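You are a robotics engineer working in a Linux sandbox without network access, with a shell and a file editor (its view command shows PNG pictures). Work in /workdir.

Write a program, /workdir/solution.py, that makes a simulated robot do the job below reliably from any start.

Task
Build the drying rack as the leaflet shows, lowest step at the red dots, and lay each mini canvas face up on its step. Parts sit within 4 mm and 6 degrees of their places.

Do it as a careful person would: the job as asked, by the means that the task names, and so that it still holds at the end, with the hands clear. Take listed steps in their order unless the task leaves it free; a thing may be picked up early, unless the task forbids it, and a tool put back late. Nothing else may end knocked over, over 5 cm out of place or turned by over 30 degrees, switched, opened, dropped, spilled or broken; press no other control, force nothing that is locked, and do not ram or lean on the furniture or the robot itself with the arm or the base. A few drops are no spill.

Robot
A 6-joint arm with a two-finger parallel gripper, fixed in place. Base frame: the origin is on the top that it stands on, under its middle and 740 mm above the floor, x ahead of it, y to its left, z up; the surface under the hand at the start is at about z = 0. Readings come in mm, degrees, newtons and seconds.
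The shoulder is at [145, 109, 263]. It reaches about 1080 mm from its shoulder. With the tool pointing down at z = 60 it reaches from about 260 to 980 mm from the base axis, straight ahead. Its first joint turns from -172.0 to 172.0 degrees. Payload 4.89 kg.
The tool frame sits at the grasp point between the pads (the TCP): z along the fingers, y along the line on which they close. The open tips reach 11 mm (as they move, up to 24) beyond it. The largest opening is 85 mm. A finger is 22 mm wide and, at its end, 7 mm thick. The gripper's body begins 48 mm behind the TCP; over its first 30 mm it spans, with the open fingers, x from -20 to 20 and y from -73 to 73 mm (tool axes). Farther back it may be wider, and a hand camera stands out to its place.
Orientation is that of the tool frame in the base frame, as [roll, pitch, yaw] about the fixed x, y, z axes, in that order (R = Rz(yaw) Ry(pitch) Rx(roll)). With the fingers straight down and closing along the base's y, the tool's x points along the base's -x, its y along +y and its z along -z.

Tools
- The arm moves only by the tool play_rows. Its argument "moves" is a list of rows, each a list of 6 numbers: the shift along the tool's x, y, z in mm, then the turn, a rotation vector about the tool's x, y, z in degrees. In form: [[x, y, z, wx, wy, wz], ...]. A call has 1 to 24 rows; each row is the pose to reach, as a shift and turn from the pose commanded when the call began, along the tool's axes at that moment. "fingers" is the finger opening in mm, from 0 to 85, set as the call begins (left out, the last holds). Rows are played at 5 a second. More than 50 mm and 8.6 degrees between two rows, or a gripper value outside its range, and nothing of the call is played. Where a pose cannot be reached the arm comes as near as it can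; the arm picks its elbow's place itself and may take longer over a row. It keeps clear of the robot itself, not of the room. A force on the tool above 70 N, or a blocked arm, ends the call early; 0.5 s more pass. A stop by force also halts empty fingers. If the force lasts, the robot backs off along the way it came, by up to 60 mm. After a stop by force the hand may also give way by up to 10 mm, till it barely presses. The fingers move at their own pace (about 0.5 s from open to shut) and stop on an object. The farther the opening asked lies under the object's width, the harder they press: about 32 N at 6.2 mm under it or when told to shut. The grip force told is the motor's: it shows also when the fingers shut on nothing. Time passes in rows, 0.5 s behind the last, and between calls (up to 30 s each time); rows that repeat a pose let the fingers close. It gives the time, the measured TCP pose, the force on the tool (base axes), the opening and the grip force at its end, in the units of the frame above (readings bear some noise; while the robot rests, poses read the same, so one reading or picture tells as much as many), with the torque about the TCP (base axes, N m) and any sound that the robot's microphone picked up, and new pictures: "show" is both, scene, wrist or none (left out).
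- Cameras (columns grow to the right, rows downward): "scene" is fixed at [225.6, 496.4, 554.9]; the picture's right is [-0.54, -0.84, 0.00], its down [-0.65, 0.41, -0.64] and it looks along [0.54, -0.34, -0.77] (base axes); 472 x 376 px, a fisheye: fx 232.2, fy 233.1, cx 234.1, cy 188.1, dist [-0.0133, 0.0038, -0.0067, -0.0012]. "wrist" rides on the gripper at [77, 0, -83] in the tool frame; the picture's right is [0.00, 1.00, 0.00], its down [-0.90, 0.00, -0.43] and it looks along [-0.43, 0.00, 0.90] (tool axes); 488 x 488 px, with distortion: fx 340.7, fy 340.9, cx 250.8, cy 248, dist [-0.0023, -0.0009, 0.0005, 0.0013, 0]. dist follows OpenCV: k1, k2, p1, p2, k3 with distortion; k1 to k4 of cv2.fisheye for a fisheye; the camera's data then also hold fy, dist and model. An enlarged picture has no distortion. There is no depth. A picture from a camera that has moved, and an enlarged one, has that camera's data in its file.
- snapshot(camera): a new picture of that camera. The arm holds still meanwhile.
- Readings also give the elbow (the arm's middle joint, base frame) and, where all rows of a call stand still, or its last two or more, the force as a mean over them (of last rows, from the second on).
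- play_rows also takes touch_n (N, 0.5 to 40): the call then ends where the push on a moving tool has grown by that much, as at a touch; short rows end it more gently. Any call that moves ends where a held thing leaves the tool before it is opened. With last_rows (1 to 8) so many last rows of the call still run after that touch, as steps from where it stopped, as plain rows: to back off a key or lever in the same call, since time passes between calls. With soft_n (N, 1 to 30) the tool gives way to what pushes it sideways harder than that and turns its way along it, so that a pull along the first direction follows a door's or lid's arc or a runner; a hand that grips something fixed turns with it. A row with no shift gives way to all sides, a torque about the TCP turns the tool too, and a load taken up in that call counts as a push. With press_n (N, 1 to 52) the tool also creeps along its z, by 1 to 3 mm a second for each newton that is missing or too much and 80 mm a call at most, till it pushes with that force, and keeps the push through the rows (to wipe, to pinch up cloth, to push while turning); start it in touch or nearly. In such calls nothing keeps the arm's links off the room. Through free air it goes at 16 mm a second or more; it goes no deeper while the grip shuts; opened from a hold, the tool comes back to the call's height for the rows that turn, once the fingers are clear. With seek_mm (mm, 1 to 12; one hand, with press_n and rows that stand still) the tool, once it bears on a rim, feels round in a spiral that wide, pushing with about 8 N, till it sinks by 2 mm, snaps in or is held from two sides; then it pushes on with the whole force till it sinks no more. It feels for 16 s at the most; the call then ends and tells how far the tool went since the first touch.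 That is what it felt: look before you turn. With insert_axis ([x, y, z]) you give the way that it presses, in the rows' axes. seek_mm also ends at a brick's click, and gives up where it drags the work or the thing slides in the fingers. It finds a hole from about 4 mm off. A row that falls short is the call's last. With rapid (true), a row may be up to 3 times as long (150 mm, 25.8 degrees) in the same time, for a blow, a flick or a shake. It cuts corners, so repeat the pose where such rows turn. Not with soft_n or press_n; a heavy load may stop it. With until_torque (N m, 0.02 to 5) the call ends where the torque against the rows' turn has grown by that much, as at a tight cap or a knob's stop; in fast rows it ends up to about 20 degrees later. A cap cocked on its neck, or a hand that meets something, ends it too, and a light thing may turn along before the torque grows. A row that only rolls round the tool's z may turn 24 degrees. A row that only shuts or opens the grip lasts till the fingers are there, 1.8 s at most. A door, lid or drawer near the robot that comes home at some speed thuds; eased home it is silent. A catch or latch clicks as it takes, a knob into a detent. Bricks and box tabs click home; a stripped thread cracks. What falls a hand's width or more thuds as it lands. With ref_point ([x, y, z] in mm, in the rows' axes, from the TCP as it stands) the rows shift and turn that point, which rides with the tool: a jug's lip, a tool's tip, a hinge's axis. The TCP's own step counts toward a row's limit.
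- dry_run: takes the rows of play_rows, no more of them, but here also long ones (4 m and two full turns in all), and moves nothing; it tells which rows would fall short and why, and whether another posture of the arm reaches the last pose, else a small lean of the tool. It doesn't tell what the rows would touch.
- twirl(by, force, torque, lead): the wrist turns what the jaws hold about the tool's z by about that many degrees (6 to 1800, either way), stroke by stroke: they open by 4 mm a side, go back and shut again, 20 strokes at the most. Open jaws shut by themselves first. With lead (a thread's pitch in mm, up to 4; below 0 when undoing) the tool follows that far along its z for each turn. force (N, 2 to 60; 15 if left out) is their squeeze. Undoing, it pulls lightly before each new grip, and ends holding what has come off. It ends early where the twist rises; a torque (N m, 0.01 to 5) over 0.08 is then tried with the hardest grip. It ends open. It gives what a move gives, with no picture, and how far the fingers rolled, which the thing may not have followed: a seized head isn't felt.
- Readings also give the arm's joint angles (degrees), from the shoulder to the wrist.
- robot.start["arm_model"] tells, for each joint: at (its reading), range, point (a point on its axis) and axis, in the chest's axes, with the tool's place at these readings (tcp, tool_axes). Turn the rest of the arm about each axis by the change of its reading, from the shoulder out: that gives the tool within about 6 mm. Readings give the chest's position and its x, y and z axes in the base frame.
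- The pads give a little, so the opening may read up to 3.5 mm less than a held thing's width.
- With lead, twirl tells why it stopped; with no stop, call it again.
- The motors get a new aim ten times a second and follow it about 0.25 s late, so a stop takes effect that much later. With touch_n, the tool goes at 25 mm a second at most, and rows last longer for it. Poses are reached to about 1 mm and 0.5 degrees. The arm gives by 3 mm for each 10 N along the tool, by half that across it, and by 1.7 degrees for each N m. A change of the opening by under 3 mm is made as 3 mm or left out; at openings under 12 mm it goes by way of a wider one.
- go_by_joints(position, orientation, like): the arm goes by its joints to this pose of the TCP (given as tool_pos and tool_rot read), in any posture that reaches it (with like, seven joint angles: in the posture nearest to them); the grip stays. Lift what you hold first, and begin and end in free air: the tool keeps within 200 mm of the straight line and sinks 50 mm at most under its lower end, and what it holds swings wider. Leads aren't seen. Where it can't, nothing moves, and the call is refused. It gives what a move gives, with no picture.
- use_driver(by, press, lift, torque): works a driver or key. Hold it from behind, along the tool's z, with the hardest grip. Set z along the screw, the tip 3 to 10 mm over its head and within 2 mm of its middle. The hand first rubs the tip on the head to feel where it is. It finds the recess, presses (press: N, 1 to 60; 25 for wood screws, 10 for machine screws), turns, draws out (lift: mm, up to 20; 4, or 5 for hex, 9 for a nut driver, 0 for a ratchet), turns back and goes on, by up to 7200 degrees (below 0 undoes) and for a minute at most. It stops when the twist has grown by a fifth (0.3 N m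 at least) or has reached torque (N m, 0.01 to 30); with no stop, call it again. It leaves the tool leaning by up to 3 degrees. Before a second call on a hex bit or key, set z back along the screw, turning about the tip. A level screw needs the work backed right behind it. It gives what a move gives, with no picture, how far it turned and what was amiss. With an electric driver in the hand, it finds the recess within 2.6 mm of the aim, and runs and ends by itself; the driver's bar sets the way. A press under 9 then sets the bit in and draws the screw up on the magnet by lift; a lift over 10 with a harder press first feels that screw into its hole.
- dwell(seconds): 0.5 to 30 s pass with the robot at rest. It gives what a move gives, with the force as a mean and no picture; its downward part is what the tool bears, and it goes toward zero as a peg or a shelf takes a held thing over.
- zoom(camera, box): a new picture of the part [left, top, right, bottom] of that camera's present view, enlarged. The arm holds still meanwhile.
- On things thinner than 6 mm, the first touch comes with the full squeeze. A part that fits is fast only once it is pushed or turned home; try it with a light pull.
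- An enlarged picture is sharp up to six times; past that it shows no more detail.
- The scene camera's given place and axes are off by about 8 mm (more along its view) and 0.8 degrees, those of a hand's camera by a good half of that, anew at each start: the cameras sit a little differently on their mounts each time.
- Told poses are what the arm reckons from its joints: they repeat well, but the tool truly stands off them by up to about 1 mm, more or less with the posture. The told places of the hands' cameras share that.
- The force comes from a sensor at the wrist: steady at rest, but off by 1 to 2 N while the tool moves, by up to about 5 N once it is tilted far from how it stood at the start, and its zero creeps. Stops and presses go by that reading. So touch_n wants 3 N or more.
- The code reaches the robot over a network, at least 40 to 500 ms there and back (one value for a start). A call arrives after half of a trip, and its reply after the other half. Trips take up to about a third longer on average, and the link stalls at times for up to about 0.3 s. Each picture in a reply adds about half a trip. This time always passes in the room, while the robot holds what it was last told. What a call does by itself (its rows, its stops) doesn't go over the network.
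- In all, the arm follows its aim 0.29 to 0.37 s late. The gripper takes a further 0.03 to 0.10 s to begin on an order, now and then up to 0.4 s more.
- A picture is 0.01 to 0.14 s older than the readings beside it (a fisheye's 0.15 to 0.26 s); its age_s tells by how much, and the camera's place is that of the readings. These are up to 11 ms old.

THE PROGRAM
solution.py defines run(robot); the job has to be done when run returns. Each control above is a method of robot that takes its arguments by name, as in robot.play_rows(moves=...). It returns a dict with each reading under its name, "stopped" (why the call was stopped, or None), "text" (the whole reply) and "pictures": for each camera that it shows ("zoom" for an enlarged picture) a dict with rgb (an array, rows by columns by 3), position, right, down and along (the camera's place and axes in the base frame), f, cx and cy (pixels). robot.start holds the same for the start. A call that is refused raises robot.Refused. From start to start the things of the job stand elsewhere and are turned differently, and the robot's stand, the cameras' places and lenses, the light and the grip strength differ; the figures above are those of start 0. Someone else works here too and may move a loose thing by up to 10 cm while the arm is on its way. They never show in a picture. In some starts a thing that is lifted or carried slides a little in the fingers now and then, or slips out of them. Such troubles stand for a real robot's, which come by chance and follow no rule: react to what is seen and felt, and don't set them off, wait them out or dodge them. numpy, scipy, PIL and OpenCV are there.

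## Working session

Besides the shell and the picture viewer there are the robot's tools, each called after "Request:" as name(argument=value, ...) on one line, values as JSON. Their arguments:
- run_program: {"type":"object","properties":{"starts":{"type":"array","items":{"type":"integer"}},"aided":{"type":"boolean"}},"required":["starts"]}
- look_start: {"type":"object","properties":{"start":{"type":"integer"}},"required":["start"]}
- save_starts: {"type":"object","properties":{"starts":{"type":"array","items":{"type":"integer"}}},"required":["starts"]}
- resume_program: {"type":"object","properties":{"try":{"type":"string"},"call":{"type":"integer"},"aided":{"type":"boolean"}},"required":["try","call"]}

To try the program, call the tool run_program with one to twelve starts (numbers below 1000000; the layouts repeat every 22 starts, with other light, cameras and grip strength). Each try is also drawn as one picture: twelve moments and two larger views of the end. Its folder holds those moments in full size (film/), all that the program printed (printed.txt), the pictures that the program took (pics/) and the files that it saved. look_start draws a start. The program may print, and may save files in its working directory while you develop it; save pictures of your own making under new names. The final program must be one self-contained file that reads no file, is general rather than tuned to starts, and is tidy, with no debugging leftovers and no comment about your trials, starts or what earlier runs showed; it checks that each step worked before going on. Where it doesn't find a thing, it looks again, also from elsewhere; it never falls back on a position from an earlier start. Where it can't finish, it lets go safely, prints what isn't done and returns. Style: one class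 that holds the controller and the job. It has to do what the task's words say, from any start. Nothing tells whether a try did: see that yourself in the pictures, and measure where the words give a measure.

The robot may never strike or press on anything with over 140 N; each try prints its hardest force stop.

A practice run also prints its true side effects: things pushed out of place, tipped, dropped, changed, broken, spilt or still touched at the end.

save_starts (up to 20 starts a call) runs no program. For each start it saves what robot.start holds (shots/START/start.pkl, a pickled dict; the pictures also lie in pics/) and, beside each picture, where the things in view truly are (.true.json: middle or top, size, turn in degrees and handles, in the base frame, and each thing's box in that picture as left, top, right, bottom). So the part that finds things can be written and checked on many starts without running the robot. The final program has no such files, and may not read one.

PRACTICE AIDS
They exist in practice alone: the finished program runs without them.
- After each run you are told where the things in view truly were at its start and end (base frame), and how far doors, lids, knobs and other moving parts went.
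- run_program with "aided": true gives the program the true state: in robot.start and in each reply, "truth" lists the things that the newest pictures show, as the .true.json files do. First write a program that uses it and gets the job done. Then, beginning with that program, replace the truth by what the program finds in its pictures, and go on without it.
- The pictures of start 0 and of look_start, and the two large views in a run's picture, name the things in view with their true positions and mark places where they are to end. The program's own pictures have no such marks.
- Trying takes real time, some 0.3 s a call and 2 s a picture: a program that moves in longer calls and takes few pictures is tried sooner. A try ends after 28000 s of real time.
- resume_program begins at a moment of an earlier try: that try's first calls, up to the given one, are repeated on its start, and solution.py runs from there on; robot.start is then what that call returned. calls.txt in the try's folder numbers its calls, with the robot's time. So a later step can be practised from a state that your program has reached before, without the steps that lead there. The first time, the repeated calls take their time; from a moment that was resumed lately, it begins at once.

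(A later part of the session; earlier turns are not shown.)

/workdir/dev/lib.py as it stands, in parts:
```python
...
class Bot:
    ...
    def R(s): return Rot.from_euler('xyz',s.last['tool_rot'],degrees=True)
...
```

```bash
cd /workdir; cat > dev/reach.py <<'E'
import pickle,numpy as np,re,collections
D=pickle.load(open('runs/005_start0/dry.pkl','rb'))
print(collections.Counter(re.sub(r'[-\d.]+','#',t)[:75] for p,R,t in D).most_common(8))
def seg(p,a,b):
    t=np.clip((p-a)@(b-a)/((b-a)@(b-a)),0,1);return np.linalg.norm(p-a-t*(b-a))
def feats(p,R):
    W=p-242*R[:,2]-[60,0,263];r=np.hypot(*W[:2])
    if r<135: return None
    j1=np.arctan2(W[1],W[0])-np.arcsin(134/r);e=np.array([np.cos(j1),np.sin(j1),0]);n=np.array([-e[1],e[0],0])
    a=np.cross(R[:,2],n);a/=np.linalg.norm(a);w1=W-100*a;rho,h=w1@e,w1[2];d=np.hypot(rho,h)
    if d<40: return None
    el=np.pi-np.arccos((425**2+392**2-d*d)/(2*425*392));j2=np.arctan2(rho,h)-np.arccos((425**2+d*d-392**2)/(2*425*d))
    j6=np.arctan2(R[:,1]@a,-R[:,0]@a)
    sh=138*n;top=sh+425*(np.sin(j2)*e+np.cos(j2)*np.array([0,0,1]))
    P=p-[60,0,263];cam=P+R@[77,0,-95];body=P+R@[0,0,-80]
    f=dict(j1=np.degrees(j1),j2=np.degrees(j2),el=np.degrees(el),j6=np.degrees(j6),j4=np.degrees(j2+el+np.arctan2(a[2],a@e)),j5=np.degrees(np.arccos(R[:,2]@n)),w1=seg(w1,sh,top),
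      cam=min(seg(cam,sh,top),seg(cam,0*sh,sh),seg(cam,0*sh,np.array([0,0,-263]))),body=min(seg(body,sh,top),seg(body,0*sh,sh),seg(body,0*sh,np.array([0,0,-263]))),
      stand=min(np.linalg.norm(np.maximum([abs(q[0])-130,abs(q[1])-135,q[2]-100],0)) for q in (p,cam+[60,0,263],body+[60,0,263])),
      ex=top[0]+60,ey=top[1])
    return f
F=[(feats(p,R),'row 3' in t,t,p) for p,R,t in D if 'row 1' not in t and 'row 2' not in t]
F=[f for f in F if f[0]]
print(len(F),sum(f[1] for f in F))
ok=[f[0] for f in F if not f[1]]
for k in ok[0]: print(k,np.round(np.percentile([f[k] for f in ok],[0,1,5,95,99,100])))
for f,bad,t,p in F:
    if bad and f['w1']>135 and f['cam']>120 and f['j2']>-60 and f['stand']>40: print({k:round(v) for k,v in f.items()},np.round(p),t[32:90])
E
python3 dev/reach.py
```

```text
[('every row is in reach', 509), ("would fall short: row # (row #: the arm would meet the robot's body; short ", 361), ("would fall short: row #, # (row #: the arm would meet the robot's body; sho", 74), ('would fall short: row # (row #: joint # at its end (# is at the shoulder); ', 7)]
829 320
j1 [-145. -116. -103.   69.   95.  115.]
j2 [-81. -57. -47.  21.  26.  32.]
el [106. 111. 119. 157. 159. 160.]
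j6 [-174. -161. -142.  121.  148.  167.]
j4 [ 58.  68.  76. 156. 177. 189.]
j5 [ 53.  66.  77. 121. 129. 135.]
w1 [135. 141. 153. 341. 366. 377.]
cam [105. 116. 148. 377. 413. 432.]
body [141. 150. 178. 353. 371. 383.]
stand [ 24.  43.  89. 280. 305. 333.]
ex [-316. -255. -165.  251.  308.  483.]
ey [-187. -120.  -39.  284.  338.  368.]
{'j1': 49, 'j2': -52, 'el': 147, 'j6': -114, 'j4': 88, 'j5': 105, 'w1': 215, 'cam': 194, 'body': 150, 'stand': 148, 'ex': -263, 'ey': -160} [ 89. 144. 248.] the arm would meet the robot's body; short by 155.0 mm and
{'j1': 71, 'j2': -26, 'el': 135, 'j6': -13, 'j4': 91, 'j5': 96, 'w1': 277, 'cam': 196, 'body': 240, 'stand': 182, 'ex': -131, 'ey': -129} [ 25. 229. 256.] the arm would meet the robot's body; short by 68.0 mm and 
{'j1': 33, 'j2': -50, 'el': 146, 'j6': 14, 'j4': 104, 'j5': 91, 'w1': 221, 'cam': 144, 'body': 207, 'stand': 193, 'ex': -289, 'ey': -65} [155. 216. 273.] the arm would meet the robot's body; short by 145.0 mm and
{'j1': -37, 'j2': -30, 'el': 154, 'j6': 175, 'j4': 102, 'j5': 94, 'w1': 170, 'cam': 226, 'body': 149, 'stand': 103, 'ex': -27, 'ey': 238} [220.  26. 149.] joint 6 at its end (1 is at the shoulder); short by 63.0 m
{'j1': -121, 'j2': 4, 'el': 147, 'j6': -145, 'j4': 129, 'j5': 95, 'w1': 214, 'cam': 328, 'body': 274, 'stand': 115, 'ex': 164, 'ey': -95} [  45. -250.   84.] the arm would meet the robot's body; short by 105.0 mm and
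{'j1': 48, 'j2': -50, 'el': 145, 'j6': -33, 'j4': 92, 'j5': 82, 'w1': 227, 'cam': 129, 'body': 176, 'stand': 185, 'ex': -261, 'ey': -149} [ 38. 227. 261.] the arm would meet the robot's body; short by 147.0 mm and
{'j1': 11, 'j2': -40, 'el': 159, 'j6': -111, 'j4': 123, 'j5': 84, 'w1': 140, 'cam': 208, 'body': 182, 'stand': 121, 'ex': -237, 'ey': 85} [214. 191. 167.] the arm would meet the robot's body; short by 4.0 mm and 0
{'j1': -62, 'j2': -44, 'el': 141, 'j6': -99, 'j4': 82, 'j5': 93, 'w1': 247, 'cam': 189, 'body': 167, 'stand': 190, 'ex': 44, 'ey': 328} [227. -56. 264.] the arm would meet the robot's body; short by 12.0 mm and 
{'j1': 34, 'j2': -29, 'el': 158, 'j6': -59, 'j4': 116, 'j5': 108, 'w1': 147, 'cam': 131, 'body': 168, 'stand': 43, 'ex': -187, 'ey': -2} [145. 130. 141.] the arm would meet the robot's body; short by 30.0 mm and 
{'j1': 44, 'j2': -23, 'el': 132, 'j6': 89, 'j4': 74, 'j5': 84, 'w1': 293, 'cam': 247, 'body': 212, 'stand': 195, 'ex': -157, 'ey': -16} [ 60. 221. 275.] the arm would meet the robot's body; short by 39.0 mm and 
{'j1': -109, 'j2': 17, 'el': 152, 'j6': -5, 'j4': 153, 'j5': 78, 'w1': 185, 'cam': 221, 'body': 299, 'stand': 98, 'ex': 151, 'ey': -161} [ 159. -277.   30.] the arm would meet the robot's body; short by 35.0 mm and 
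{'j1': 48, 'j2': -22, 'el': 147, 'j6': 42, 'j4': 123, 'j5': 77, 'w1': 212, 'cam': 217, 'body': 258, 'stand': 203, 'ex': -150, 'ey': -27} [ 88. 315. 193.] the arm would meet the robot's body; short by 26.0 mm and 
{'j1': 41, 'j2': -35, 'el': 159, 'j6': -67, 'j4': 133, 'j5': 68, 'w1': 143, 'cam': 179, 'body': 213, 'stand': 162, 'ex': -214, 'ey': -54} [ 78. 311. 188.] the arm would meet the robot's body; short by 56.0 mm and 
{'j1': 71, 'j2': -37, 'el': 135, 'j6': -62, 'j4': 96, 'j5': 95, 'w1': 279, 'cam': 241, 'body': 258, 'stand': 235, 'ex': -155, 'ey': -195} [ 29. 248. 306.] the arm would meet the robot's body; short by 134.0 mm and
{'j1': -44, 'j2': -46, 'el': 160, 'j6': -106, 'j4': 101, 'j5': 88, 'w1': 136, 'cam': 143, 'body': 123, 'stand': 110, 'ex': -63, 'ey': 312} [231.  34. 143.] the arm would meet the robot's body; short by 31.0 mm and 
{'j1': 39, 'j2': -35, 'el': 141, 'j6': 21, 'j4': 108, 'j5': 108, 'w1': 246, 'cam': 189, 'body': 253, 'stand': 201, 'ex': -217, 'ey': -47} [207. 197. 275.] the arm would meet the robot's body; short by 87.0 mm and 
{'j1': 42, 'j2': -33, 'el': 130, 'j6': 109, 'j4': 76, 'j5': 90, 'w1': 300, 'cam': 262, 'body': 226, 'stand': 222, 'ex': -205, 'ey': -55} [ 91. 208. 309.] the arm would meet the robot's body; short by 97.0 mm and 
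{'j1': -23, 'j2': -26, 'el': 155, 'j6': 82, 'j4': 107, 'j5': 93, 'w1': 166, 'cam': 161, 'body': 158, 'stand': 95, 'ex': -56, 'ey': 200} [217.  64. 137.] the arm would meet the robot's body; short by 4.0 mm and 0
{'j1': 11, 'j2': -42, 'el': 137, 'j6': 26, 'j4': 72, 'j5': 76, 'w1': 267, 'cam': 170, 'body': 170, 'stand': 203, 'ex': -247, 'ey': 81} [125. 210. 289.] the arm would meet the robot's body; short by 11.0 mm and 
{'j1': -6, 'j2': -43, 'el': 148, 'j6': 92, 'j4': 93, 'j5': 103, 'w1': 207, 'cam': 161, 'body': 156, 'stand': 140, 'ex': -211, 'ey': 169} [203.  64. 219.] the arm would meet the robot's body; short by 11.0 mm and 
{'j1': -105, 'j2': -60, 'el': 143, 'j6': 167, 'j4': 84, 'j5': 81, 'w1': 234, 'cam': 234, 'body': 161, 'stand': 197, 'ex': 288, 'ey': 320} [ 195. -166.  283.] joint 6 at its end (1 is at the shoulder); short by 70.0 m
{'j1': 52, 'j2': -43, 'el': 140, 'j6': -102, 'j4': 93, 'j5': 109, 'w1': 250, 'cam': 247, 'body': 211, 'stand': 192, 'ex': -226, 'ey': -146} [125. 178. 287.] the arm would meet the robot's body; short by 137.0 mm and
{'j1': -128, 'j2': -52, 'el': 142, 'j6': -159, 'j4': 70, 'j5': 86, 'w1': 244, 'cam': 182, 'body': 126, 'stand': 168, 'ex': 374, 'ey': 183} [ 137. -149.  267.] the arm would meet the robot's body; short by 45.0 mm and 
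{'j1': 107, 'j2': -23, 'el': 140, 'j6': -179, 'j4': 91, 'j5': 137, 'w1': 251, 'cam': 302, 'body': 234, 'stand': 195, 'ex': -24, 'ey': -199} [ 42. 203. 282.] the arm would meet the robot's body; short by 124.0 mm and
{'j1': 42, 'j2': -29, 'el': 140, 'j6': -68, 'j4': 109, 'j5': 78, 'w1': 253, 'cam': 238, 'body': 266, 'stand': 231, 'ex': -188, 'ey': -36} [127. 305. 257.] the arm would meet the robot's body; short by 63.0 mm and 
{'j1': -116, 'j2': -40, 'el': 156, 'j6': -79, 'j4': 103, 'j5': 100, 'w1': 162, 'cam': 135, 'body': 145, 'stand': 67, 'ex': 302, 'ey': 187} [  89. -154.  165.] the arm would meet the robot's body; short by 14.0 mm and 
{'j1': 87, 'j2': -13, 'el': 159, 'j6': 25, 'j4': 139, 'j5': 128, 'w1': 138, 'cam': 143, 'body': 206, 'stand': 77, 'ex': -83, 'ey': -86} [ 87. 194. 149.] the arm would meet the robot's body; short by 11.0 mm and 
{'j1': 90, 'j2': -15, 'el': 133, 'j6': -68, 'j4': 90, 'j5': 104, 'w1': 285, 'cam': 251, 'body': 252, 'stand': 153, 'ex': -79, 'ey': -107} [-14. 212. 232.] the arm would meet the robot's body; short by 34.0 mm and 
{'j1': 48, 'j2': -20, 'el': 150, 'j6': -1, 'j4': 129, 'j5': 84, 'w1': 196, 'cam': 176, 'body': 253, 'stand': 173, 'ex': -140, 'ey': -14} [111. 294. 169.] the arm would meet the robot's body; short by 14.0 mm and 
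{'j1': -110, 'j2': 8, 'el': 150, 'j6': -93, 'j4': 141, 'j5': 71, 'w1': 199, 'cam': 282, 'body': 290, 'stand': 151, 'ex': 168, 'ey': -107} [ 177. -297.   72.] the arm would meet the robot's body; short by 48.0 mm and 
{'j1': 52, 'j2': -43, 'el': 156, 'j6': 135, 'j4': 111, 'j5': 106, 'w1': 158, 'cam': 218, 'body': 163, 'stand': 89, 'ex': -228, 'ey': -145} [106. 166. 183.] the arm would meet the robot's body; short by 102.0 mm and
{'j1': 41, 'j2': -54, 'el': 139, 'j6': 23, 'j4': 85, 'j5': 83, 'w1': 258, 'cam': 165, 'body': 192, 'stand': 223, 'ex': -288, 'ey': -123} [ 62. 219. 307.] the arm would meet the robot's body; short by 179.0 mm and
{'j1': 76, 'j2': -14, 'el': 155, 'j6': 145, 'j4': 152, 'j5': 105, 'w1': 165, 'cam': 333, 'body': 273, 'stand': 173, 'ex': -100, 'ey': -68} [ 61. 296. 162.] the arm would meet the robot's body; short by 4.0 mm and 0
{'j1': 51, 'j2': -29, 'el': 132, 'j6': -83, 'j4': 94, 'j5': 80, 'w1': 291, 'cam': 266, 'body': 273, 'stand': 251, 'ex': -177, 'ey': -74} [ 74. 293. 295.] the arm would meet the robot's body; short by 75.0 mm and 
{'j1': -113, 'j2': 34, 'el': 132, 'j6': -40, 'j4': 110, 'j5': 115, 'w1': 292, 'cam': 264, 'body': 276, 'stand': 68, 'ex': 91, 'ey': -275} [   7. -203.   28.] the arm would meet the robot's body; short by 94.0 mm and 
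{'j1': -38, 'j2': -41, 'el': 158, 'j6': -109, 'j4': 93, 'j5': 91, 'w1': 144, 'cam': 129, 'body': 104, 'stand': 70, 'ex': -75, 'ey': 281} [187.  67. 142.] the arm would meet the robot's body; short by 56.0 mm and 
{'j1': -77, 'j2': -32, 'el': 150, 'j6': -68, 'j4': 97, 'j5': 101, 'w1': 194, 'cam': 140, 'body': 154, 'stand': 91, 'ex': 144, 'ey': 250} [ 175. -102.  179.] the arm would meet the robot's body; short by 14.0 mm and 
{'j1': -93, 'j2': 1, 'el': 154, 'j6': 13, 'j4': 135, 'j5': 100, 'w1': 172, 'cam': 167, 'body': 240, 'stand': 59, 'ex': 198, 'ey': -12} [ 144. -193.   76.] the arm would meet the robot's body; short by 57.0 mm and 
{'j1': -92, 'j2': 9, 'el': 155, 'j6': -53, 'j4': 158, 'j5': 117, 'w1': 165, 'cam': 217, 'body': 266, 'stand': 117, 'ex': 196, 'ey': -70} [  77. -252.   81.] the arm would meet the robot's body; short by 17.0 mm and 
{'j1': -124, 'j2': -6, 'el': 138, 'j6': -149, 'j4': 108, 'j5': 85, 'w1': 262, 'cam': 340, 'body': 274, 'stand': 162, 'ex': 198, 'ey': -42} [  58. -286.  160.] the arm would meet the robot's body; short by 134.0 mm and
{'j1': -4, 'j2': -57, 'el': 155, 'j6': -125, 'j4': 101, 'j5': 114, 'w1': 167, 'cam': 199, 'body': 146, 'stand': 149, 'ex': -286, 'ey': 163} [208.  26. 226.] the arm would meet the robot's body; short by 7.0 mm and 0
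{'j1': -130, 'j2': -41, 'el': 146, 'j6': -124, 'j4': 83, 'j5': 96, 'w1': 219, 'cam': 183, 'body': 136, 'stand': 122, 'ex': 345, 'ey': 122} [  78. -149.  221.] the arm would meet the robot's body; short by 187.0 mm and
{'j1': -108, 'j2': -21, 'el': 132, 'j6': -37, 'j4': 97, 'j5': 109, 'w1': 293, 'cam': 257, 'body': 288, 'stand': 215, 'ex': 237, 'ey': 100} [  34. -262.  273.] the arm would meet the robot's body; short by 54.0 mm and 
{'j1': -116, 'j2': -18, 'el': 145, 'j6': -84, 'j4': 118, 'j5': 73, 'w1': 223, 'cam': 244, 'body': 257, 'stand': 192, 'ex': 243, 'ey': 58} [ 135. -307.  185.] the arm would meet the robot's body; short by 94.0 mm and 
{'j1': 69, 'j2': -32, 'el': 141, 'j6': 126, 'j4': 105, 'j5': 82, 'w1': 245, 'cam': 301, 'body': 241, 'stand': 199, 'ex': -148, 'ey': -158} [-16. 271. 246.] the arm would meet the robot's body; short by 95.0 mm and 
{'j1': -111, 'j2': -26, 'el': 132, 'j6': -112, 'j4': 89, 'j5': 119, 'w1': 292, 'cam': 323, 'body': 270, 'stand': 222, 'ex': 255, 'ey': 127} [  -2. -218.  306.] the arm would meet the robot's body; short by 118.0 mm and
{'j1': -128, 'j2': -28, 'el': 155, 'j6': -57, 'j4': 116, 'j5': 95, 'w1': 165, 'cam': 143, 'body': 183, 'stand': 79, 'ex': 292, 'ey': 71} [  49. -199.  146.] the arm would meet the robot's body; short by 189.0 mm and
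{'j1': 70, 'j2': -19, 'el': 152, 'j6': 107, 'j4': 139, 'j5': 113, 'w1': 186, 'cam': 290, 'body': 265, 'stand': 161, 'ex': -118, 'ey': -82} [119. 269. 189.] the arm would meet the robot's body; short by 17.0 mm and 
{'j1': -118, 'j2': 12, 'el': 156, 'j6': -121, 'j4': 146, 'j5': 98, 'w1': 160, 'cam': 256, 'body': 233, 'stand': 67, 'ex': 141, 'ey': -141} [  65. -202.   37.] the arm would meet the robot's body; short by 126.0 mm and
{'j1': 46, 'j2': -20, 'el': 155, 'j6': 142, 'j4': 112, 'j5': 123, 'w1': 164, 'cam': 233, 'body': 174, 'stand': 64, 'ex': -139, 'ey': -6} [158. 102. 158.] the arm would meet the robot's body; short by 10.0 mm and 
{'j1': 80, 'j2': -21, 'el': 145, 'j6': 28, 'j4': 103, 'j5': 98, 'w1': 227, 'cam': 153, 'body': 210, 'stand': 103, 'ex': -103, 'ey': -125} [ -9. 197. 182.] the arm would meet the robot's body; short by 50.0 mm and 
{'j1': -118, 'j2': 1, 'el': 154, 'j6': -5, 'j4': 138, 'j5': 81, 'w1': 170, 'cam': 170, 'body': 248, 'stand': 109, 'ex': 178, 'ey': -71} [ 121. -254.   74.] the arm would meet the robot's body; short by 110.0 mm and
{'j1': 47, 'j2': -21, 'el': 143, 'j6': -19, 'j4': 83, 'j5': 95, 'w1': 237, 'cam': 127, 'body': 156, 'stand': 105, 'ex': -144, 'ey': -18} [ 49. 154. 203.] the arm would meet the robot's body; short by 22.0 mm and 
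{'j1': 29, 'j2': -36, 'el': 157, 'j6': 114, 'j4': 124, 'j5': 124, 'w1': 154, 'cam': 228, 'body': 196, 'stand': 154, 'ex': -227, 'ey': -2} [235.  96. 213.] the arm would meet the robot's body; short by 15.0 mm and 
{'j1': -116, 'j2': 4, 'el': 130, 'j6': -11, 'j4': 107, 'j5': 91, 'w1': 302, 'cam': 269, 'body': 333, 'stand': 196, 'ex': 171, 'ey': -87} [  47. -323.  156.] the arm would meet the robot's body; short by 30.0 mm and 
{'j1': 52, 'j2': -41, 'el': 148, 'j6': 12, 'j4': 124, 'j5': 103, 'w1': 209, 'cam': 179, 'body': 253, 'stand': 215, 'ex': -221, 'ey': -138} [156. 256. 276.] the arm would meet the robot's body; short by 116.0 mm and
{'j1': -104, 'j2': -24, 'el': 159, 'j6': -8, 'j4': 141, 'j5': 86, 'w1': 138, 'cam': 144, 'body': 221, 'stand': 128, 'ex': 235, 'ey': 136} [ 152. -254.  142.] the arm would meet the robot's body; short by 5.0 mm and 0
{'j1': 35, 'j2': -18, 'el': 133, 'j6': 41, 'j4': 60, 'j5': 86, 'w1': 285, 'cam': 169, 'body': 158, 'stand': 184, 'ex': -129, 'ey': 36} [ 40. 168. 281.] the arm would meet the robot's body; short by 29.0 mm and 
{'j1': -118, 'j2': -34, 'el': 147, 'j6': -161, 'j4': 117, 'j5': 80, 'w1': 211, 'cam': 310, 'body': 237, 'stand': 204, 'ex': 294, 'ey': 148} [ 103. -292.  230.] the arm would meet the robot's body; short by 116.0 mm and
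{'j1': -124, 'j2': -4, 'el': 154, 'j6': -133, 'j4': 134, 'j5': 78, 'w1': 174, 'cam': 294, 'body': 243, 'stand': 136, 'ex': 191, 'ey': -53} [ 101. -271.   94.] the arm would meet the robot's body; short by 142.0 mm and
{'j1': 40, 'j2': -32, 'el': 142, 'j6': -37, 'j4': 97, 'j5': 93, 'w1': 243, 'cam': 169, 'body': 210, 'stand': 154, 'ex': -201, 'ey': -41} [124. 213. 233.] the arm would meet the robot's body; short by 74.0 mm and 
{'j1': 42, 'j2': -20, 'el': 160, 'j6': -126, 'j4': 139, 'j5': 79, 'w1': 137, 'cam': 259, 'body': 217, 'stand': 140, 'ex': -142, 'ey': 4} [ 94. 272. 127.] the arm would meet the robot's body; short by 8.0 mm and 0
{'j1': -121, 'j2': -31, 'el': 137, 'j6': -22, 'j4': 95, 'j5': 101, 'w1': 267, 'cam': 196, 'body': 239, 'stand': 190, 'ex': 293, 'ey': 116} [  24. -224.  268.] the arm would meet the robot's body; short by 164.0 mm and
{'j1': 62, 'j2': -19, 'el': 150, 'j6': 90, 'j4': 126, 'j5': 78, 'w1': 196, 'cam': 267, 'body': 247, 'stand': 173, 'ex': -125, 'ey': -55} [  7. 296. 162.] the arm would meet the robot's body; short by 10.0 mm and 
{'j1': 8, 'j2': -50, 'el': 134, 'j6': -19, 'j4': 54, 'j5': 88, 'w1': 284, 'cam': 145, 'body': 142, 'stand': 220, 'ex': -280, 'ey': 90} [ 71. 146. 320.] the arm would meet the robot's body; short by 187.0 mm and
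{'j1': 76, 'j2': -27, 'el': 153, 'j6': 95, 'j4': 147, 'j5': 124, 'w1': 179, 'cam': 286, 'body': 273, 'stand': 216, 'ex': -120, 'ey': -152} [133. 280. 260.] the arm would meet the robot's body; short by 64.0 mm and 
{'j1': 48, 'j2': -23, 'el': 125, 'j6': 90, 'j4': 86, 'j5': 88, 'w1': 322, 'cam': 321, 'body': 299, 'stand': 260, 'ex': -155, 'ey': -33} [119. 281. 315.] the arm would meet the robot's body; short by 43.0 mm and 
{'j1': 52, 'j2': -48, 'el': 138, 'j6': -21, 'j4': 73, 'j5': 91, 'w1': 262, 'cam': 145, 'body': 161, 'stand': 188, 'ex': -243, 'ey': -164} [ 20. 162. 286.] the arm would meet the robot's body; short by 174.0 mm and
{'j1': -99, 'j2': -20, 'el': 160, 'j6': 25, 'j4': 152, 'j5': 87, 'w1': 136, 'cam': 175, 'body': 243, 'stand': 153, 'ex': 220, 'ey': 121} [ 162. -277.  148.] the arm would meet the robot's body; short by 4.0 mm and 0
{'j1': 46, 'j2': -42, 'el': 147, 'j6': 65, 'j4': 110, 'j5': 107, 'w1': 214, 'cam': 186, 'body': 219, 'stand': 171, 'ex': -236, 'ey': -108} [164. 197. 256.] the arm would meet the robot's body; short by 117.0 mm and
{'j1': 56, 'j2': -41, 'el': 154, 'j6': -73, 'j4': 115, 'j5': 101, 'w1': 171, 'cam': 168, 'body': 187, 'stand': 120, 'ex': -211, 'ey': -153} [ 94. 207. 196.] the arm would meet the robot's body; short by 97.0 mm and 
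{'j1': 64, 'j2': -27, 'el': 134, 'j6': 15, 'j4': 87, 'j5': 105, 'w1': 283, 'cam': 195, 'body': 240, 'stand': 189, 'ex': -148, 'ey': -112} [ 81. 210. 274.] the arm would meet the robot's body; short by 57.0 mm and 
{'j1': -115, 'j2': -7, 'el': 158, 'j6': -135, 'j4': 148, 'j5': 109, 'w1': 145, 'cam': 284, 'body': 240, 'stand': 89, 'ex': 207, 'ey': -11} [  19. -224.  105.] the arm would meet the robot's body; short by 151.0 mm and
{'j1': 46, 'j2': -27, 'el': 133, 'j6': 31, 'j4': 105, 'j5': 88, 'w1': 286, 'cam': 250, 'body': 299, 'stand': 249, 'ex': -172, 'ey': -41} [152. 297. 287.] the arm would meet the robot's body; short by 57.0 mm and 
{'j1': -114, 'j2': 24, 'el': 130, 'j6': -39, 'j4': 109, 'j5': 79, 'w1': 299, 'cam': 281, 'body': 335, 'stand': 161, 'ex': 117, 'ey': -213} [ 126. -296.   61.] the arm would meet the robot's body; short by 95.0 mm and 
{'j1': -120, 'j2': 2, 'el': 153, 'j6': 3, 'j4': 149, 'j5': 83, 'w1': 175, 'cam': 201, 'body': 279, 'stand': 132, 'ex': 171, 'ey': -84} [  78. -298.   80.] the arm would meet the robot's body; short by 138.0 mm and
{'j1': -118, 'j2': -33, 'el': 134, 'j6': -149, 'j4': 89, 'j5': 89, 'w1': 281, 'cam': 301, 'body': 239, 'stand': 214, 'ex': 291, 'ey': 138} [  87. -241.  286.] the arm would meet the robot's body; short by 129.0 mm and
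{'j1': 82, 'j2': -13, 'el': 127, 'j6': 31, 'j4': 92, 'j5': 114, 'w1': 312, 'cam': 254, 'body': 308, 'stand': 222, 'ex': -90, 'ey': -79} [ 61. 272. 275.] the arm would meet the robot's body; short by 11.0 mm and 
{'j1': 63, 'j2': -37, 'el': 138, 'j6': 7, 'j4': 103, 'j5': 105, 'w1': 264, 'cam': 201, 'body': 261, 'stand': 226, 'ex': -178, 'ey': -163} [104. 245. 298.] the arm would meet the robot's body; short by 106.0 mm and
{'j1': 33, 'j2': -56, 'el': 151, 'j6': 86, 'j4': 91, 'j5': 100, 'w1': 192, 'cam': 136, 'body': 133, 'stand': 124, 'ex': -310, 'ey': -73} [112. 143. 223.] the arm would meet the robot's body; short by 152.0 mm and
{'j1': -26, 'j2': -38, 'el': 129, 'j6': 178, 'j4': 70, 'j5': 88, 'w1': 303, 'cam': 274, 'body': 216, 'stand': 255, 'ex': -115, 'ey': 239} [246.  67. 328.] joint 6 at its end (1 is at the shoulder); short by 35.0 m
{'j1': -75, 'j2': -35, 'el': 144, 'j6': -44, 'j4': 86, 'j5': 100, 'w1': 230, 'cam': 139, 'body': 160, 'stand': 134, 'ex': 130, 'ey': 270} [181. -98. 224.] the arm would meet the robot's body; short by 4.0 mm and 0
{'j1': -124, 'j2': 11, 'el': 154, 'j6': -55, 'j4': 151, 'j5': 85, 'w1': 173, 'cam': 216, 'body': 280, 'stand': 87, 'ex': 128, 'ey': -147} [  66. -268.   42.] the arm would meet the robot's body; short by 159.0 mm and
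{'j1': -114, 'j2': -33, 'el': 140, 'j6': -113, 'j4': 77, 'j5': 89, 'w1': 254, 'cam': 189, 'body': 159, 'stand': 149, 'ex': 279, 'ey': 154} [ 144. -157.  247.] the arm would meet the robot's body; short by 26.0 mm and 
{'j1': -110, 'j2': -10, 'el': 124, 'j6': -110, 'j4': 75, 'j5': 78, 'w1': 324, 'cam': 287, 'body': 272, 'stand': 218, 'ex': 214, 'ey': 19} [ 162. -264.  272.] the arm would meet the robot's body; short by 19.0 mm and 
{'j1': 57, 'j2': -43, 'el': 133, 'j6': -39, 'j4': 74, 'j5': 90, 'w1': 288, 'cam': 191, 'body': 203, 'stand': 221, 'ex': -214, 'ey': -164} [ 24. 186. 315.] the arm would meet the robot's body; short by 156.0 mm and
{'j1': 84, 'j2': -21, 'el': 143, 'j6': 133, 'j4': 128, 'j5': 111, 'w1': 237, 'cam': 352, 'body': 300, 'stand': 220, 'ex': -93, 'ey': -138} [ 44. 306. 239.] the arm would meet the robot's body; short by 57.0 mm and 
{'j1': 48, 'j2': -47, 'el': 153, 'j6': -89, 'j4': 108, 'j5': 100, 'w1': 177, 'cam': 177, 'body': 173, 'stand': 122, 'ex': -250, 'ey': -140} [106. 192. 208.] the arm would meet the robot's body; short by 121.0 mm and
{'j1': -117, 'j2': -9, 'el': 136, 'j6': -4, 'j4': 111, 'j5': 110, 'w1': 271, 'cam': 233, 'body': 297, 'stand': 165, 'ex': 212, 'ey': -5} [ -18. -269.  196.] the arm would meet the robot's body; short by 85.0 mm and 
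{'j1': -55, 'j2': -36, 'el': 149, 'j6': -103, 'j4': 94, 'j5': 78, 'w1': 200, 'cam': 167, 'body': 154, 'stand': 177, 'ex': 30, 'ey': 281} [281.   4. 193.] the arm would meet the robot's body; short by 16.0 mm and 
{'j1': -31, 'j2': -51, 'el': 160, 'j6': -122, 'j4': 116, 'j5': 100, 'w1': 137, 'cam': 201, 'body': 162, 'stand': 148, 'ex': -152, 'ey': 286} [254. -10. 182.] the arm would meet the robot's body; short by 14.0 mm and 
{'j1': -87, 'j2': -50, 'el': 153, 'j6': -137, 'j4': 89, 'j5': 95, 'w1': 177, 'cam': 174, 'body': 114, 'stand': 101, 'ex': 183, 'ey': 331} [179. -90. 189.] the arm would meet the robot's body; short by 23.0 mm and 
{'j1': -38, 'j2': -28, 'el': 156, 'j6': 88, 'j4': 95, 'j5': 91, 'w1': 162, 'cam': 139, 'body': 120, 'stand': 74, 'ex': -12, 'ey': 232} [191.  64. 141.] the arm would meet the robot's body; short by 51.0 mm and 
{'j1': 67, 'j2': -27, 'el': 126, 'j6': -16, 'j4': 73, 'j5': 88, 'w1': 315, 'cam': 214, 'body': 246, 'stand': 233, 'ex': -144, 'ey': -125} [  0. 218. 317.] the arm would meet the robot's body; short by 80.0 mm and 
{'j1': 79, 'j2': -40, 'el': 133, 'j6': -43, 'j4': 89, 'j5': 100, 'w1': 288, 'cam': 229, 'body': 252, 'stand': 240, 'ex': -128, 'ey': -240} [ 11. 218. 326.] the arm would meet the robot's body; short by 169.0 mm and
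{'j1': -110, 'j2': 10, 'el': 140, 'j6': -129, 'j4': 117, 'j5': 87, 'w1': 251, 'cam': 321, 'body': 286, 'stand': 122, 'ex': 166, 'ey': -113} [ 126. -257.   86.] the arm would meet the robot's body; short by 14.0 mm and 
{'j1': 43, 'j2': -23, 'el': 136, 'j6': -111, 'j4': 88, 'j5': 85, 'w1': 275, 'cam': 253, 'body': 226, 'stand': 177, 'ex': -155, 'ey': -13} [ 89. 239. 243.] the arm would meet the robot's body; short by 32.0 mm and 
{'j1': -110, 'j2': -7, 'el': 133, 'j6': -39, 'j4': 105, 'j5': 100, 'w1': 288, 'cam': 261, 'body': 304, 'stand': 185, 'ex': 208, 'ey': 3} [  51. -291.  200.] the arm would meet the robot's body; short by 33.0 mm and 
{'j1': -73, 'j2': -35, 'el': 160, 'j6': 60, 'j4': 122, 'j5': 120, 'w1': 137, 'cam': 139, 'body': 174, 'stand': 77, 'ex': 121, 'ey': 273} [ 124. -158.  174.] the arm would meet the robot's body; short by 9.0 mm and 0
{'j1': 25, 'j2': -55, 'el': 151, 'j6': -76, 'j4': 97, 'j5': 90, 'w1': 188, 'cam': 135, 'body': 147, 'stand': 131, 'ex': -315, 'ey': -22} [133. 181. 222.] the arm would meet the robot's body; short by 141.0 mm and
{'j1': 47, 'j2': -51, 'el': 141, 'j6': -71, 'j4': 88, 'j5': 108, 'w1': 247, 'cam': 198, 'body': 190, 'stand': 197, 'ex': -265, 'ey': -149} [121. 151. 297.] the arm would meet the robot's body; short by 171.0 mm and
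{'j1': 50, 'j2': -39, 'el': 147, 'j6': -29, 'j4': 105, 'j5': 103, 'w1': 214, 'cam': 150, 'body': 203, 'stand': 146, 'ex': -216, 'ey': -116} [121. 200. 231.] the arm would meet the robot's body; short by 104.0 mm and
{'j1': 32, 'j2': -34, 'el': 149, 'j6': 2, 'j4': 123, 'j5': 74, 'w1': 201, 'cam': 172, 'body': 245, 'stand': 214, 'ex': -214, 'ey': -7} [167. 300. 231.] the arm would meet the robot's body; short by 59.0 mm and 
{'j1': 39, 'j2': -42, 'el': 138, 'j6': 25, 'j4': 81, 'j5': 81, 'w1': 265, 'cam': 172, 'body': 191, 'stand': 204, 'ex': -246, 'ey': -71} [ 62. 223. 284.] the arm would meet the robot's body; short by 134.0 mm and
{'j1': -119, 'j2': -27, 'el': 129, 'j6': 36, 'j4': 92, 'j5': 103, 'w1': 307, 'cam': 246, 'body': 294, 'stand': 248, 'ex': 274, 'ey': 103} [  10. -260.  314.] the arm would meet the robot's body; short by 137.0 mm and
{'j1': 58, 'j2': -44, 'el': 146, 'j6': 118, 'j4': 112, 'j5': 104, 'w1': 220, 'cam': 269, 'body': 232, 'stand': 202, 'ex': -215, 'ey': -178} [118. 234. 276.] the arm would meet the robot's body; short by 132.0 mm and
{'j1': 34, 'j2': -24, 'el': 149, 'j6': 105, 'j4': 127, 'j5': 83, 'w1': 204, 'cam': 290, 'body': 256, 'stand': 181, 'ex': -163, 'ey': 17} [184. 280. 194.] the arm would meet the robot's body; short by 11.0 mm and 
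{'j1': -68, 'j2': -21, 'el': 138, 'j6': 69, 'j4': 63, 'j5': 85, 'w1': 260, 'cam': 164, 'body': 129, 'stand': 184, 'ex': 133, 'ey': 190} [226.   4. 258.] the arm would meet the robot's body; short by 56.0 mm and 
{'j1': -125, 'j2': -31, 'el': 140, 'j6': -149, 'j4': 91, 'j5': 102, 'w1': 254, 'cam': 277, 'body': 209, 'stand': 156, 'ex': 298, 'ey': 98} [  24. -192.  246.] the arm would meet the robot's body; short by 194.0 mm and
{'j1': -114, 'j2': 3, 'el': 156, 'j6': -74, 'j4': 150, 'j5': 85, 'w1': 157, 'cam': 227, 'body': 262, 'stand': 108, 'ex': 178, 'ey': -75} [ 114. -267.   67.] the arm would meet the robot's body; short by 91.0 mm and 
{'j1': 57, 'j2': -17, 'el': 149, 'j6': 35, 'j4': 114, 'j5': 108, 'w1': 200, 'cam': 154, 'body': 216, 'stand': 80, 'ex': -125, 'ey': -31} [113. 192. 156.] the arm would meet the robot's body; short by 6.0 mm and 0
{'j1': -41, 'j2': -39, 'el': 144, 'j6': 24, 'j4': 82, 'j5': 81, 'w1': 228, 'cam': 128, 'body': 146, 'stand': 179, 'ex': -53, 'ey': 280} [254.  58. 230.] the arm would meet the robot's body; short by 10.0 mm and 
{'j1': 41, 'j2': -22, 'el': 146, 'j6': 4, 'j4': 111, 'j5': 85, 'w1': 218, 'cam': 156, 'body': 225, 'stand': 142, 'ex': -150, 'ey': 0} [112. 253. 179.] the arm would meet the robot's body; short by 19.0 mm and 
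{'j1': -73, 'j2': 15, 'el': 150, 'j6': -107, 'j4': 147, 'j5': 109, 'w1': 195, 'cam': 294, 'body': 272, 'stand': 92, 'ex': 224, 'ey': -61} [ 182. -211.   48.] the arm would meet the robot's body; short by 18.0 mm and 
{'j1': 74, 'j2': -21, 'el': 146, 'j6': 46, 'j4': 110, 'j5': 93, 'w1': 217, 'cam': 177, 'body': 220, 'stand': 116, 'ex': -115, 'ey': -107} [ -0. 225. 173.] the arm would meet the robot's body; short by 40.0 mm and 
{'j1': -117, 'j2': -15, 'el': 158, 'j6': -137, 'j4': 146, 'j5': 100, 'w1': 147, 'cam': 291, 'body': 240, 'stand': 121, 'ex': 233, 'ey': 36} [  34. -253.  128.] the arm would meet the robot's body; short by 153.0 mm and
{'j1': -66, 'j2': -24, 'el': 160, 'j6': 92, 'j4': 119, 'j5': 109, 'w1': 135, 'cam': 174, 'body': 168, 'stand': 41, 'ex': 116, 'ey': 214} [165. -97. 122.] the arm would meet the robot's body; short by 6.0 mm and 0
{'j1': -54, 'j2': -43, 'el': 142, 'j6': -82, 'j4': 81, 'j5': 100, 'w1': 243, 'cam': 171, 'body': 158, 'stand': 173, 'ex': 1, 'ey': 314} [206. -40. 255.] the arm would meet the robot's body; short by 18.0 mm and 
{'j1': -107, 'j2': -15, 'el': 126, 'j6': 25, 'j4': 81, 'j5': 113, 'w1': 318, 'cam': 237, 'body': 285, 'stand': 217, 'ex': 225, 'ey': 68} [  29. -233.  294.] the arm would meet the robot's body; short by 26.0 mm and 
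{'j1': -115, 'j2': -19, 'el': 134, 'j6': -55, 'j4': 80, 'j5': 94, 'w1': 284, 'cam': 204, 'body': 215, 'stand': 160, 'ex': 244, 'ey': 69} [  98. -199.  247.] the arm would meet the robot's body; short by 78.0 mm and 
{'j1': -121, 'j2': -36, 'el': 140, 'j6': -154, 'j4': 101, 'j5': 97, 'w1': 252, 'cam': 309, 'body': 238, 'stand': 200, 'ex': 309, 'ey': 145} [  37. -242.  269.] the arm would meet the robot's body; short by 175.0 mm and
{'j1': 42, 'j2': -39, 'el': 143, 'j6': 90, 'j4': 122, 'j5': 99, 'w1': 233, 'cam': 284, 'body': 279, 'stand': 245, 'ex': -232, 'ey': -75} [205. 259. 298.] the arm would meet the robot's body; short by 107.0 mm and
{'j1': -116, 'j2': 7, 'el': 156, 'j6': -7, 'j4': 158, 'j5': 102, 'w1': 158, 'cam': 198, 'body': 269, 'stand': 91, 'ex': 160, 'ey': -109} [  29. -254.   63.] the arm would meet the robot's body; short by 140.0 mm and
{'j1': 92, 'j2': -33, 'el': 146, 'j6': 113, 'j4': 106, 'j5': 109, 'w1': 222, 'cam': 244, 'body': 217, 'stand': 145, 'ex': -68, 'ey': -234} [ -4. 202. 229.] the arm would meet the robot's body; short by 137.0 mm and
{'j1': -104, 'j2': 7, 'el': 150, 'j6': -171, 'j4': 126, 'j5': 75, 'w1': 199, 'cam': 323, 'body': 249, 'stand': 113, 'ex': 181, 'ey': -85} [ 208. -216.   73.] the arm would meet the robot's body; short by 27.0 mm and 
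{'j1': -126, 'j2': -27, 'el': 141, 'j6': 17, 'j4': 84, 'j5': 81, 'w1': 245, 'cam': 146, 'body': 173, 'stand': 143, 'ex': 285, 'ey': 74} [ 124. -206.  224.] the arm would meet the robot's body; short by 140.0 mm and
{'j1': 39, 'j2': -31, 'el': 135, 'j6': 48, 'j4': 87, 'j5': 113, 'w1': 278, 'cam': 194, 'body': 236, 'stand': 200, 'ex': -196, 'ey': -30} [186. 151. 292.] the arm would meet the robot's body; short by 68.0 mm and 
{'j1': 34, 'j2': -44, 'el': 143, 'j6': 72, 'j4': 117, 'j5': 102, 'w1': 237, 'cam': 248, 'body': 269, 'stand': 250, 'ex': -260, 'ey': -51} [228. 218. 314.] the arm would meet the robot's body; short by 120.0 mm and
{'j1': 59, 'j2': -43, 'el': 146, 'j6': -108, 'j4': 88, 'j5': 95, 'w1': 217, 'cam': 182, 'body': 150, 'stand': 128, 'ex': -209, 'ey': -176} [ 29. 165. 225.] the arm would meet the robot's body; short by 131.0 mm and
{'j1': 32, 'j2': -47, 'el': 159, 'j6': -100, 'j4': 113, 'j5': 113, 'w1': 139, 'cam': 171, 'body': 154, 'stand': 91, 'ex': -276, 'ey': -45} [170. 115. 182.] the arm would meet the robot's body; short by 87.0 mm and 
{'j1': 45, 'j2': -42, 'el': 155, 'j6': 98, 'j4': 108, 'j5': 104, 'w1': 166, 'cam': 177, 'body': 163, 'stand': 88, 'ex': -238, 'ey': -103} [117. 164. 183.] the arm would meet the robot's body; short by 99.0 mm and 
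{'j1': 31, 'j2': -56, 'el': 140, 'j6': 10, 'j4': 86, 'j5': 82, 'w1': 251, 'cam': 151, 'body': 186, 'stand': 220, 'ex': -314, 'ey': -65} [ 96. 218. 304.] the arm would meet the robot's body; short by 185.0 mm and
{'j1': -111, 'j2': -23, 'el': 138, 'j6': 53, 'j4': 107, 'j5': 105, 'w1': 261, 'cam': 227, 'body': 269, 'stand': 189, 'ex': 247, 'ey': 106} [  40. -262.  240.] the arm would meet the robot's body; short by 88.0 mm and 
{'j1': 43, 'j2': -21, 'el': 138, 'j6': -25, 'j4': 103, 'j5': 102, 'w1': 263, 'cam': 210, 'body': 260, 'stand': 161, 'ex': -143, 'ey': -2} [176. 223. 227.] the arm would meet the robot's body; short by 16.0 mm and 
{'j1': -107, 'j2': -4, 'el': 136, 'j6': -37, 'j4': 115, 'j5': 105, 'w1': 274, 'cam': 264, 'body': 314, 'stand': 180, 'ex': 201, 'ey': -13} [  42. -300.  173.] the arm would meet the robot's body; short by 11.0 mm and 
```

```bash
cd /workdir; cat > dev/reach.py <<'E'
import pickle,numpy as np
from scipy.optimize import minimize
D=[d for d in pickle.load(open('runs/005_start0/dry.pkl','rb')) if 'row 1' not in d[2] and 'row 2' not in d[2] and 'joint' not in d[2]]
p=np.array([d[0] for d in D]);R=np.array([d[1] for d in D]);bad=np.array(['row 3' in d[2] for d in D])
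N=lambda v:np.linalg.norm(v,axis=-1);dot=lambda a,b:(a*b).sum(-1)
def seg(p,a,b):
    t=np.clip(dot(p-a,b-a)/(dot(b-a,b-a)+1e-9),0,1);return N(p-a-t[...,None]*(b-a))
O=np.array([60,0,263.]);W=p-242*R[:,:,2]-O;r=N(W[:,:2]);k=r>140
p,R,bad,W,r=p[k],R[k],bad[k],W[k],r[k]
j1=np.arctan2(W[:,1],W[:,0])-np.arcsin(134/r);z=0*j1
e=np.stack([np.cos(j1),np.sin(j1),z],1);n=np.stack([-e[:,1],e[:,0],z],1)
a=np.cross(R[:,:,2],n);a/=N(a)[:,None];w1=W-100*a;rho,h=dot(w1,e),w1[:,2];d=np.maximum(np.hypot(rho,h),40)
j2=np.arctan2(rho,h)-np.arccos(np.clip((425**2+d*d-392**2)/(2*425*d),-1,1))
sh=O+138*n;top=sh+425*(np.sin(j2)[:,None]*e+np.cos(j2)[:,None]*[0,0,1]);el=top-131*n;w1=w1+O;w0=w1-127*n
P=lambda v:p+R@np.array(v,float)
def terms(x):
    q=x[:2];arm=lambda c:np.minimum.reduce([seg(c,sh,top),seg(c,O+0*sh,sh),seg(c,O+0*sh,O+0*sh-[0,0,163])])
    box=lambda c:N(np.maximum(np.stack([abs(c[:,0])-x[8],abs(c[:,1])-x[9],c[:,2]-100],1),0))
    return dict(pu=seg(q,sh[:,:2],top[:,:2])-x[2],pe=np.minimum(seg(q,el[:,:2],top[:,:2]),seg(q,el[:,:2],w0[:,:2]))-x[3],w1=seg(w1,sh,top)-x[4],
      cam=arm(P([77,0,-95]))-x[5],body=np.minimum.reduce([arm(P([0,s,-60])) for s in(-40,40)])-x[6],wr=np.minimum(arm(P([0,0,-150])),arm(P([0,0,-240])))-x[7],
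      st=np.minimum.reduce([box(P(v)) for v in([0,0,0],[77,0,-95],[0,0,-90])])-x[10],j1=(np.degrees(j1)-x[11])*3,camf=seg(P([77,0,-95]),el,w0)-x[12])
def loss(x):
    m=np.minimum.reduce(list(terms(x).values()));return np.log1p(np.exp(np.clip(np.where(bad,m,-m)/4,-30,5))).sum()
best=None
for q in ([-100,-100],[-120,-60],[-80,-120]):
    x=np.array(q+[100,100,138,115,120,140,130,135,40,-150,90.])
    for _ in range(3): x=minimize(loss,x,method='Powell').x
    if best is None or loss(x)<loss(best): best=x
x=best;T=terms(x);m=np.minimum.reduce(list(T.values()))
print(np.round(x),loss(x),'bad with m>0:',np.sort(np.round(m[bad&(m>0)])),'ok with m<0',np.sort(np.round(m[~bad&(m<0)])))
for i in np.where(bad&(m>10))[0][:8]: print(np.round(p[i]),round(np.degrees(j1[i])),round(np.degrees(j2[i])),{k:round(v[i]) for k,v in T.items()})
E
python3 dev/reach.py
```

```text
[ -70. -157.   85.   85.  138.  111.  120.  155. -111.  135.   40. -150.
 -102.] 82.25154643359085 bad with m>0: [ 0.  0.  2.  2.  2.  3.  4.  5.  5.  5.  6.  8.  9. 13. 21. 27. 34. 57.] ok with m<0 [-13. -10.  -9.  -5.  -4.  -4.  -3.  -2.  -1.  -1.  -1.  -1.  -1.  -0.]
[ 152. -124.   30.] -95 16 {'pu': 174, 'pe': 38, 'w1': 21, 'cam': 44, 'body': 48, 'wr': 75, 'st': 223, 'j1': 165, 'camf': 285}
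[125. 210. 289.] 11 -42 {'pu': 182, 'pe': 51, 'w1': 128, 'cam': 59, 'body': 13, 'wr': 73, 'st': 272, 'j1': 483, 'camf': 341}
[ 144. -193.   76.] -93 1 {'pu': 219, 'pe': 44, 'w1': 34, 'cam': 56, 'body': 91, 'wr': 87, 'st': 222, 'j1': 172, 'camf': 294}
[  77. -252.   81.] -92 9 {'pu': 195, 'pe': 47, 'w1': 27, 'cam': 106, 'body': 116, 'wr': 110, 'st': 179, 'j1': 175, 'camf': 218}
[ 182. -211.   48.] -73 15 {'pu': 224, 'pe': 93, 'w1': 57, 'cam': 183, 'body': 108, 'wr': 136, 'st': 263, 'j1': 232, 'camf': 270}
```

```bash
cd /workdir; sed -i 's/abs(c\[:,0\])-x\[8\],abs(c\[:,1\])-x\[9\],c\[:,2\]-100/c[:,0]-x[8],np.maximum(c[:,1]-x[9],x[11]-c[:,1]),c[:,2]-x[12]/; s/,j1=(np.degrees(j1)-x\[11\])\*3,camf=seg(P(\[77,0,-95\]),el,w0)-x\[12\]//; s/\[100,100,138,115,120,140,130,135,40,-150,90.\]/[85,85,138,111,120,155,150,131,50,-200,100.]/; s/for q in (.*):/for q in ([-70,-157],):/' dev/reach.py; python3 dev/reach.py
```

```text
[ -70. -157.   85.   85.  138.  111.  120.  155.  -96.  129.   50. -200.
   89.] 82.2520984590312 bad with m>0: [ 0.  0.  2.  2.  2.  3.  4.  4.  5.  5.  6.  8.  9. 13. 21. 27. 34. 57.] ok with m<0 [-13. -10.  -9.  -5.  -4.  -4.  -3.  -2.  -2.  -1.  -1.  -1.  -1.  -0.]
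[ 152. -124.   30.] -95 16 {'pu': 174, 'pe': 38, 'w1': 21, 'cam': 44, 'body': 48, 'wr': 75, 'st': 197}
[125. 210. 289.] 11 -42 {'pu': 182, 'pe': 51, 'w1': 128, 'cam': 59, 'body': 13, 'wr': 73, 'st': 259}
[ 144. -193.   76.] -93 1 {'pu': 219, 'pe': 44, 'w1': 34, 'cam': 56, 'body': 91, 'wr': 87, 'st': 190}
[  77. -252.   81.] -92 9 {'pu': 195, 'pe': 47, 'w1': 27, 'cam': 106, 'body': 115, 'wr': 110, 'st': 131}
[ 182. -211.   48.] -73 15 {'pu': 224, 'pe': 93, 'w1': 57, 'cam': 183, 'body': 108, 'wr': 136, 'st': 226}
```

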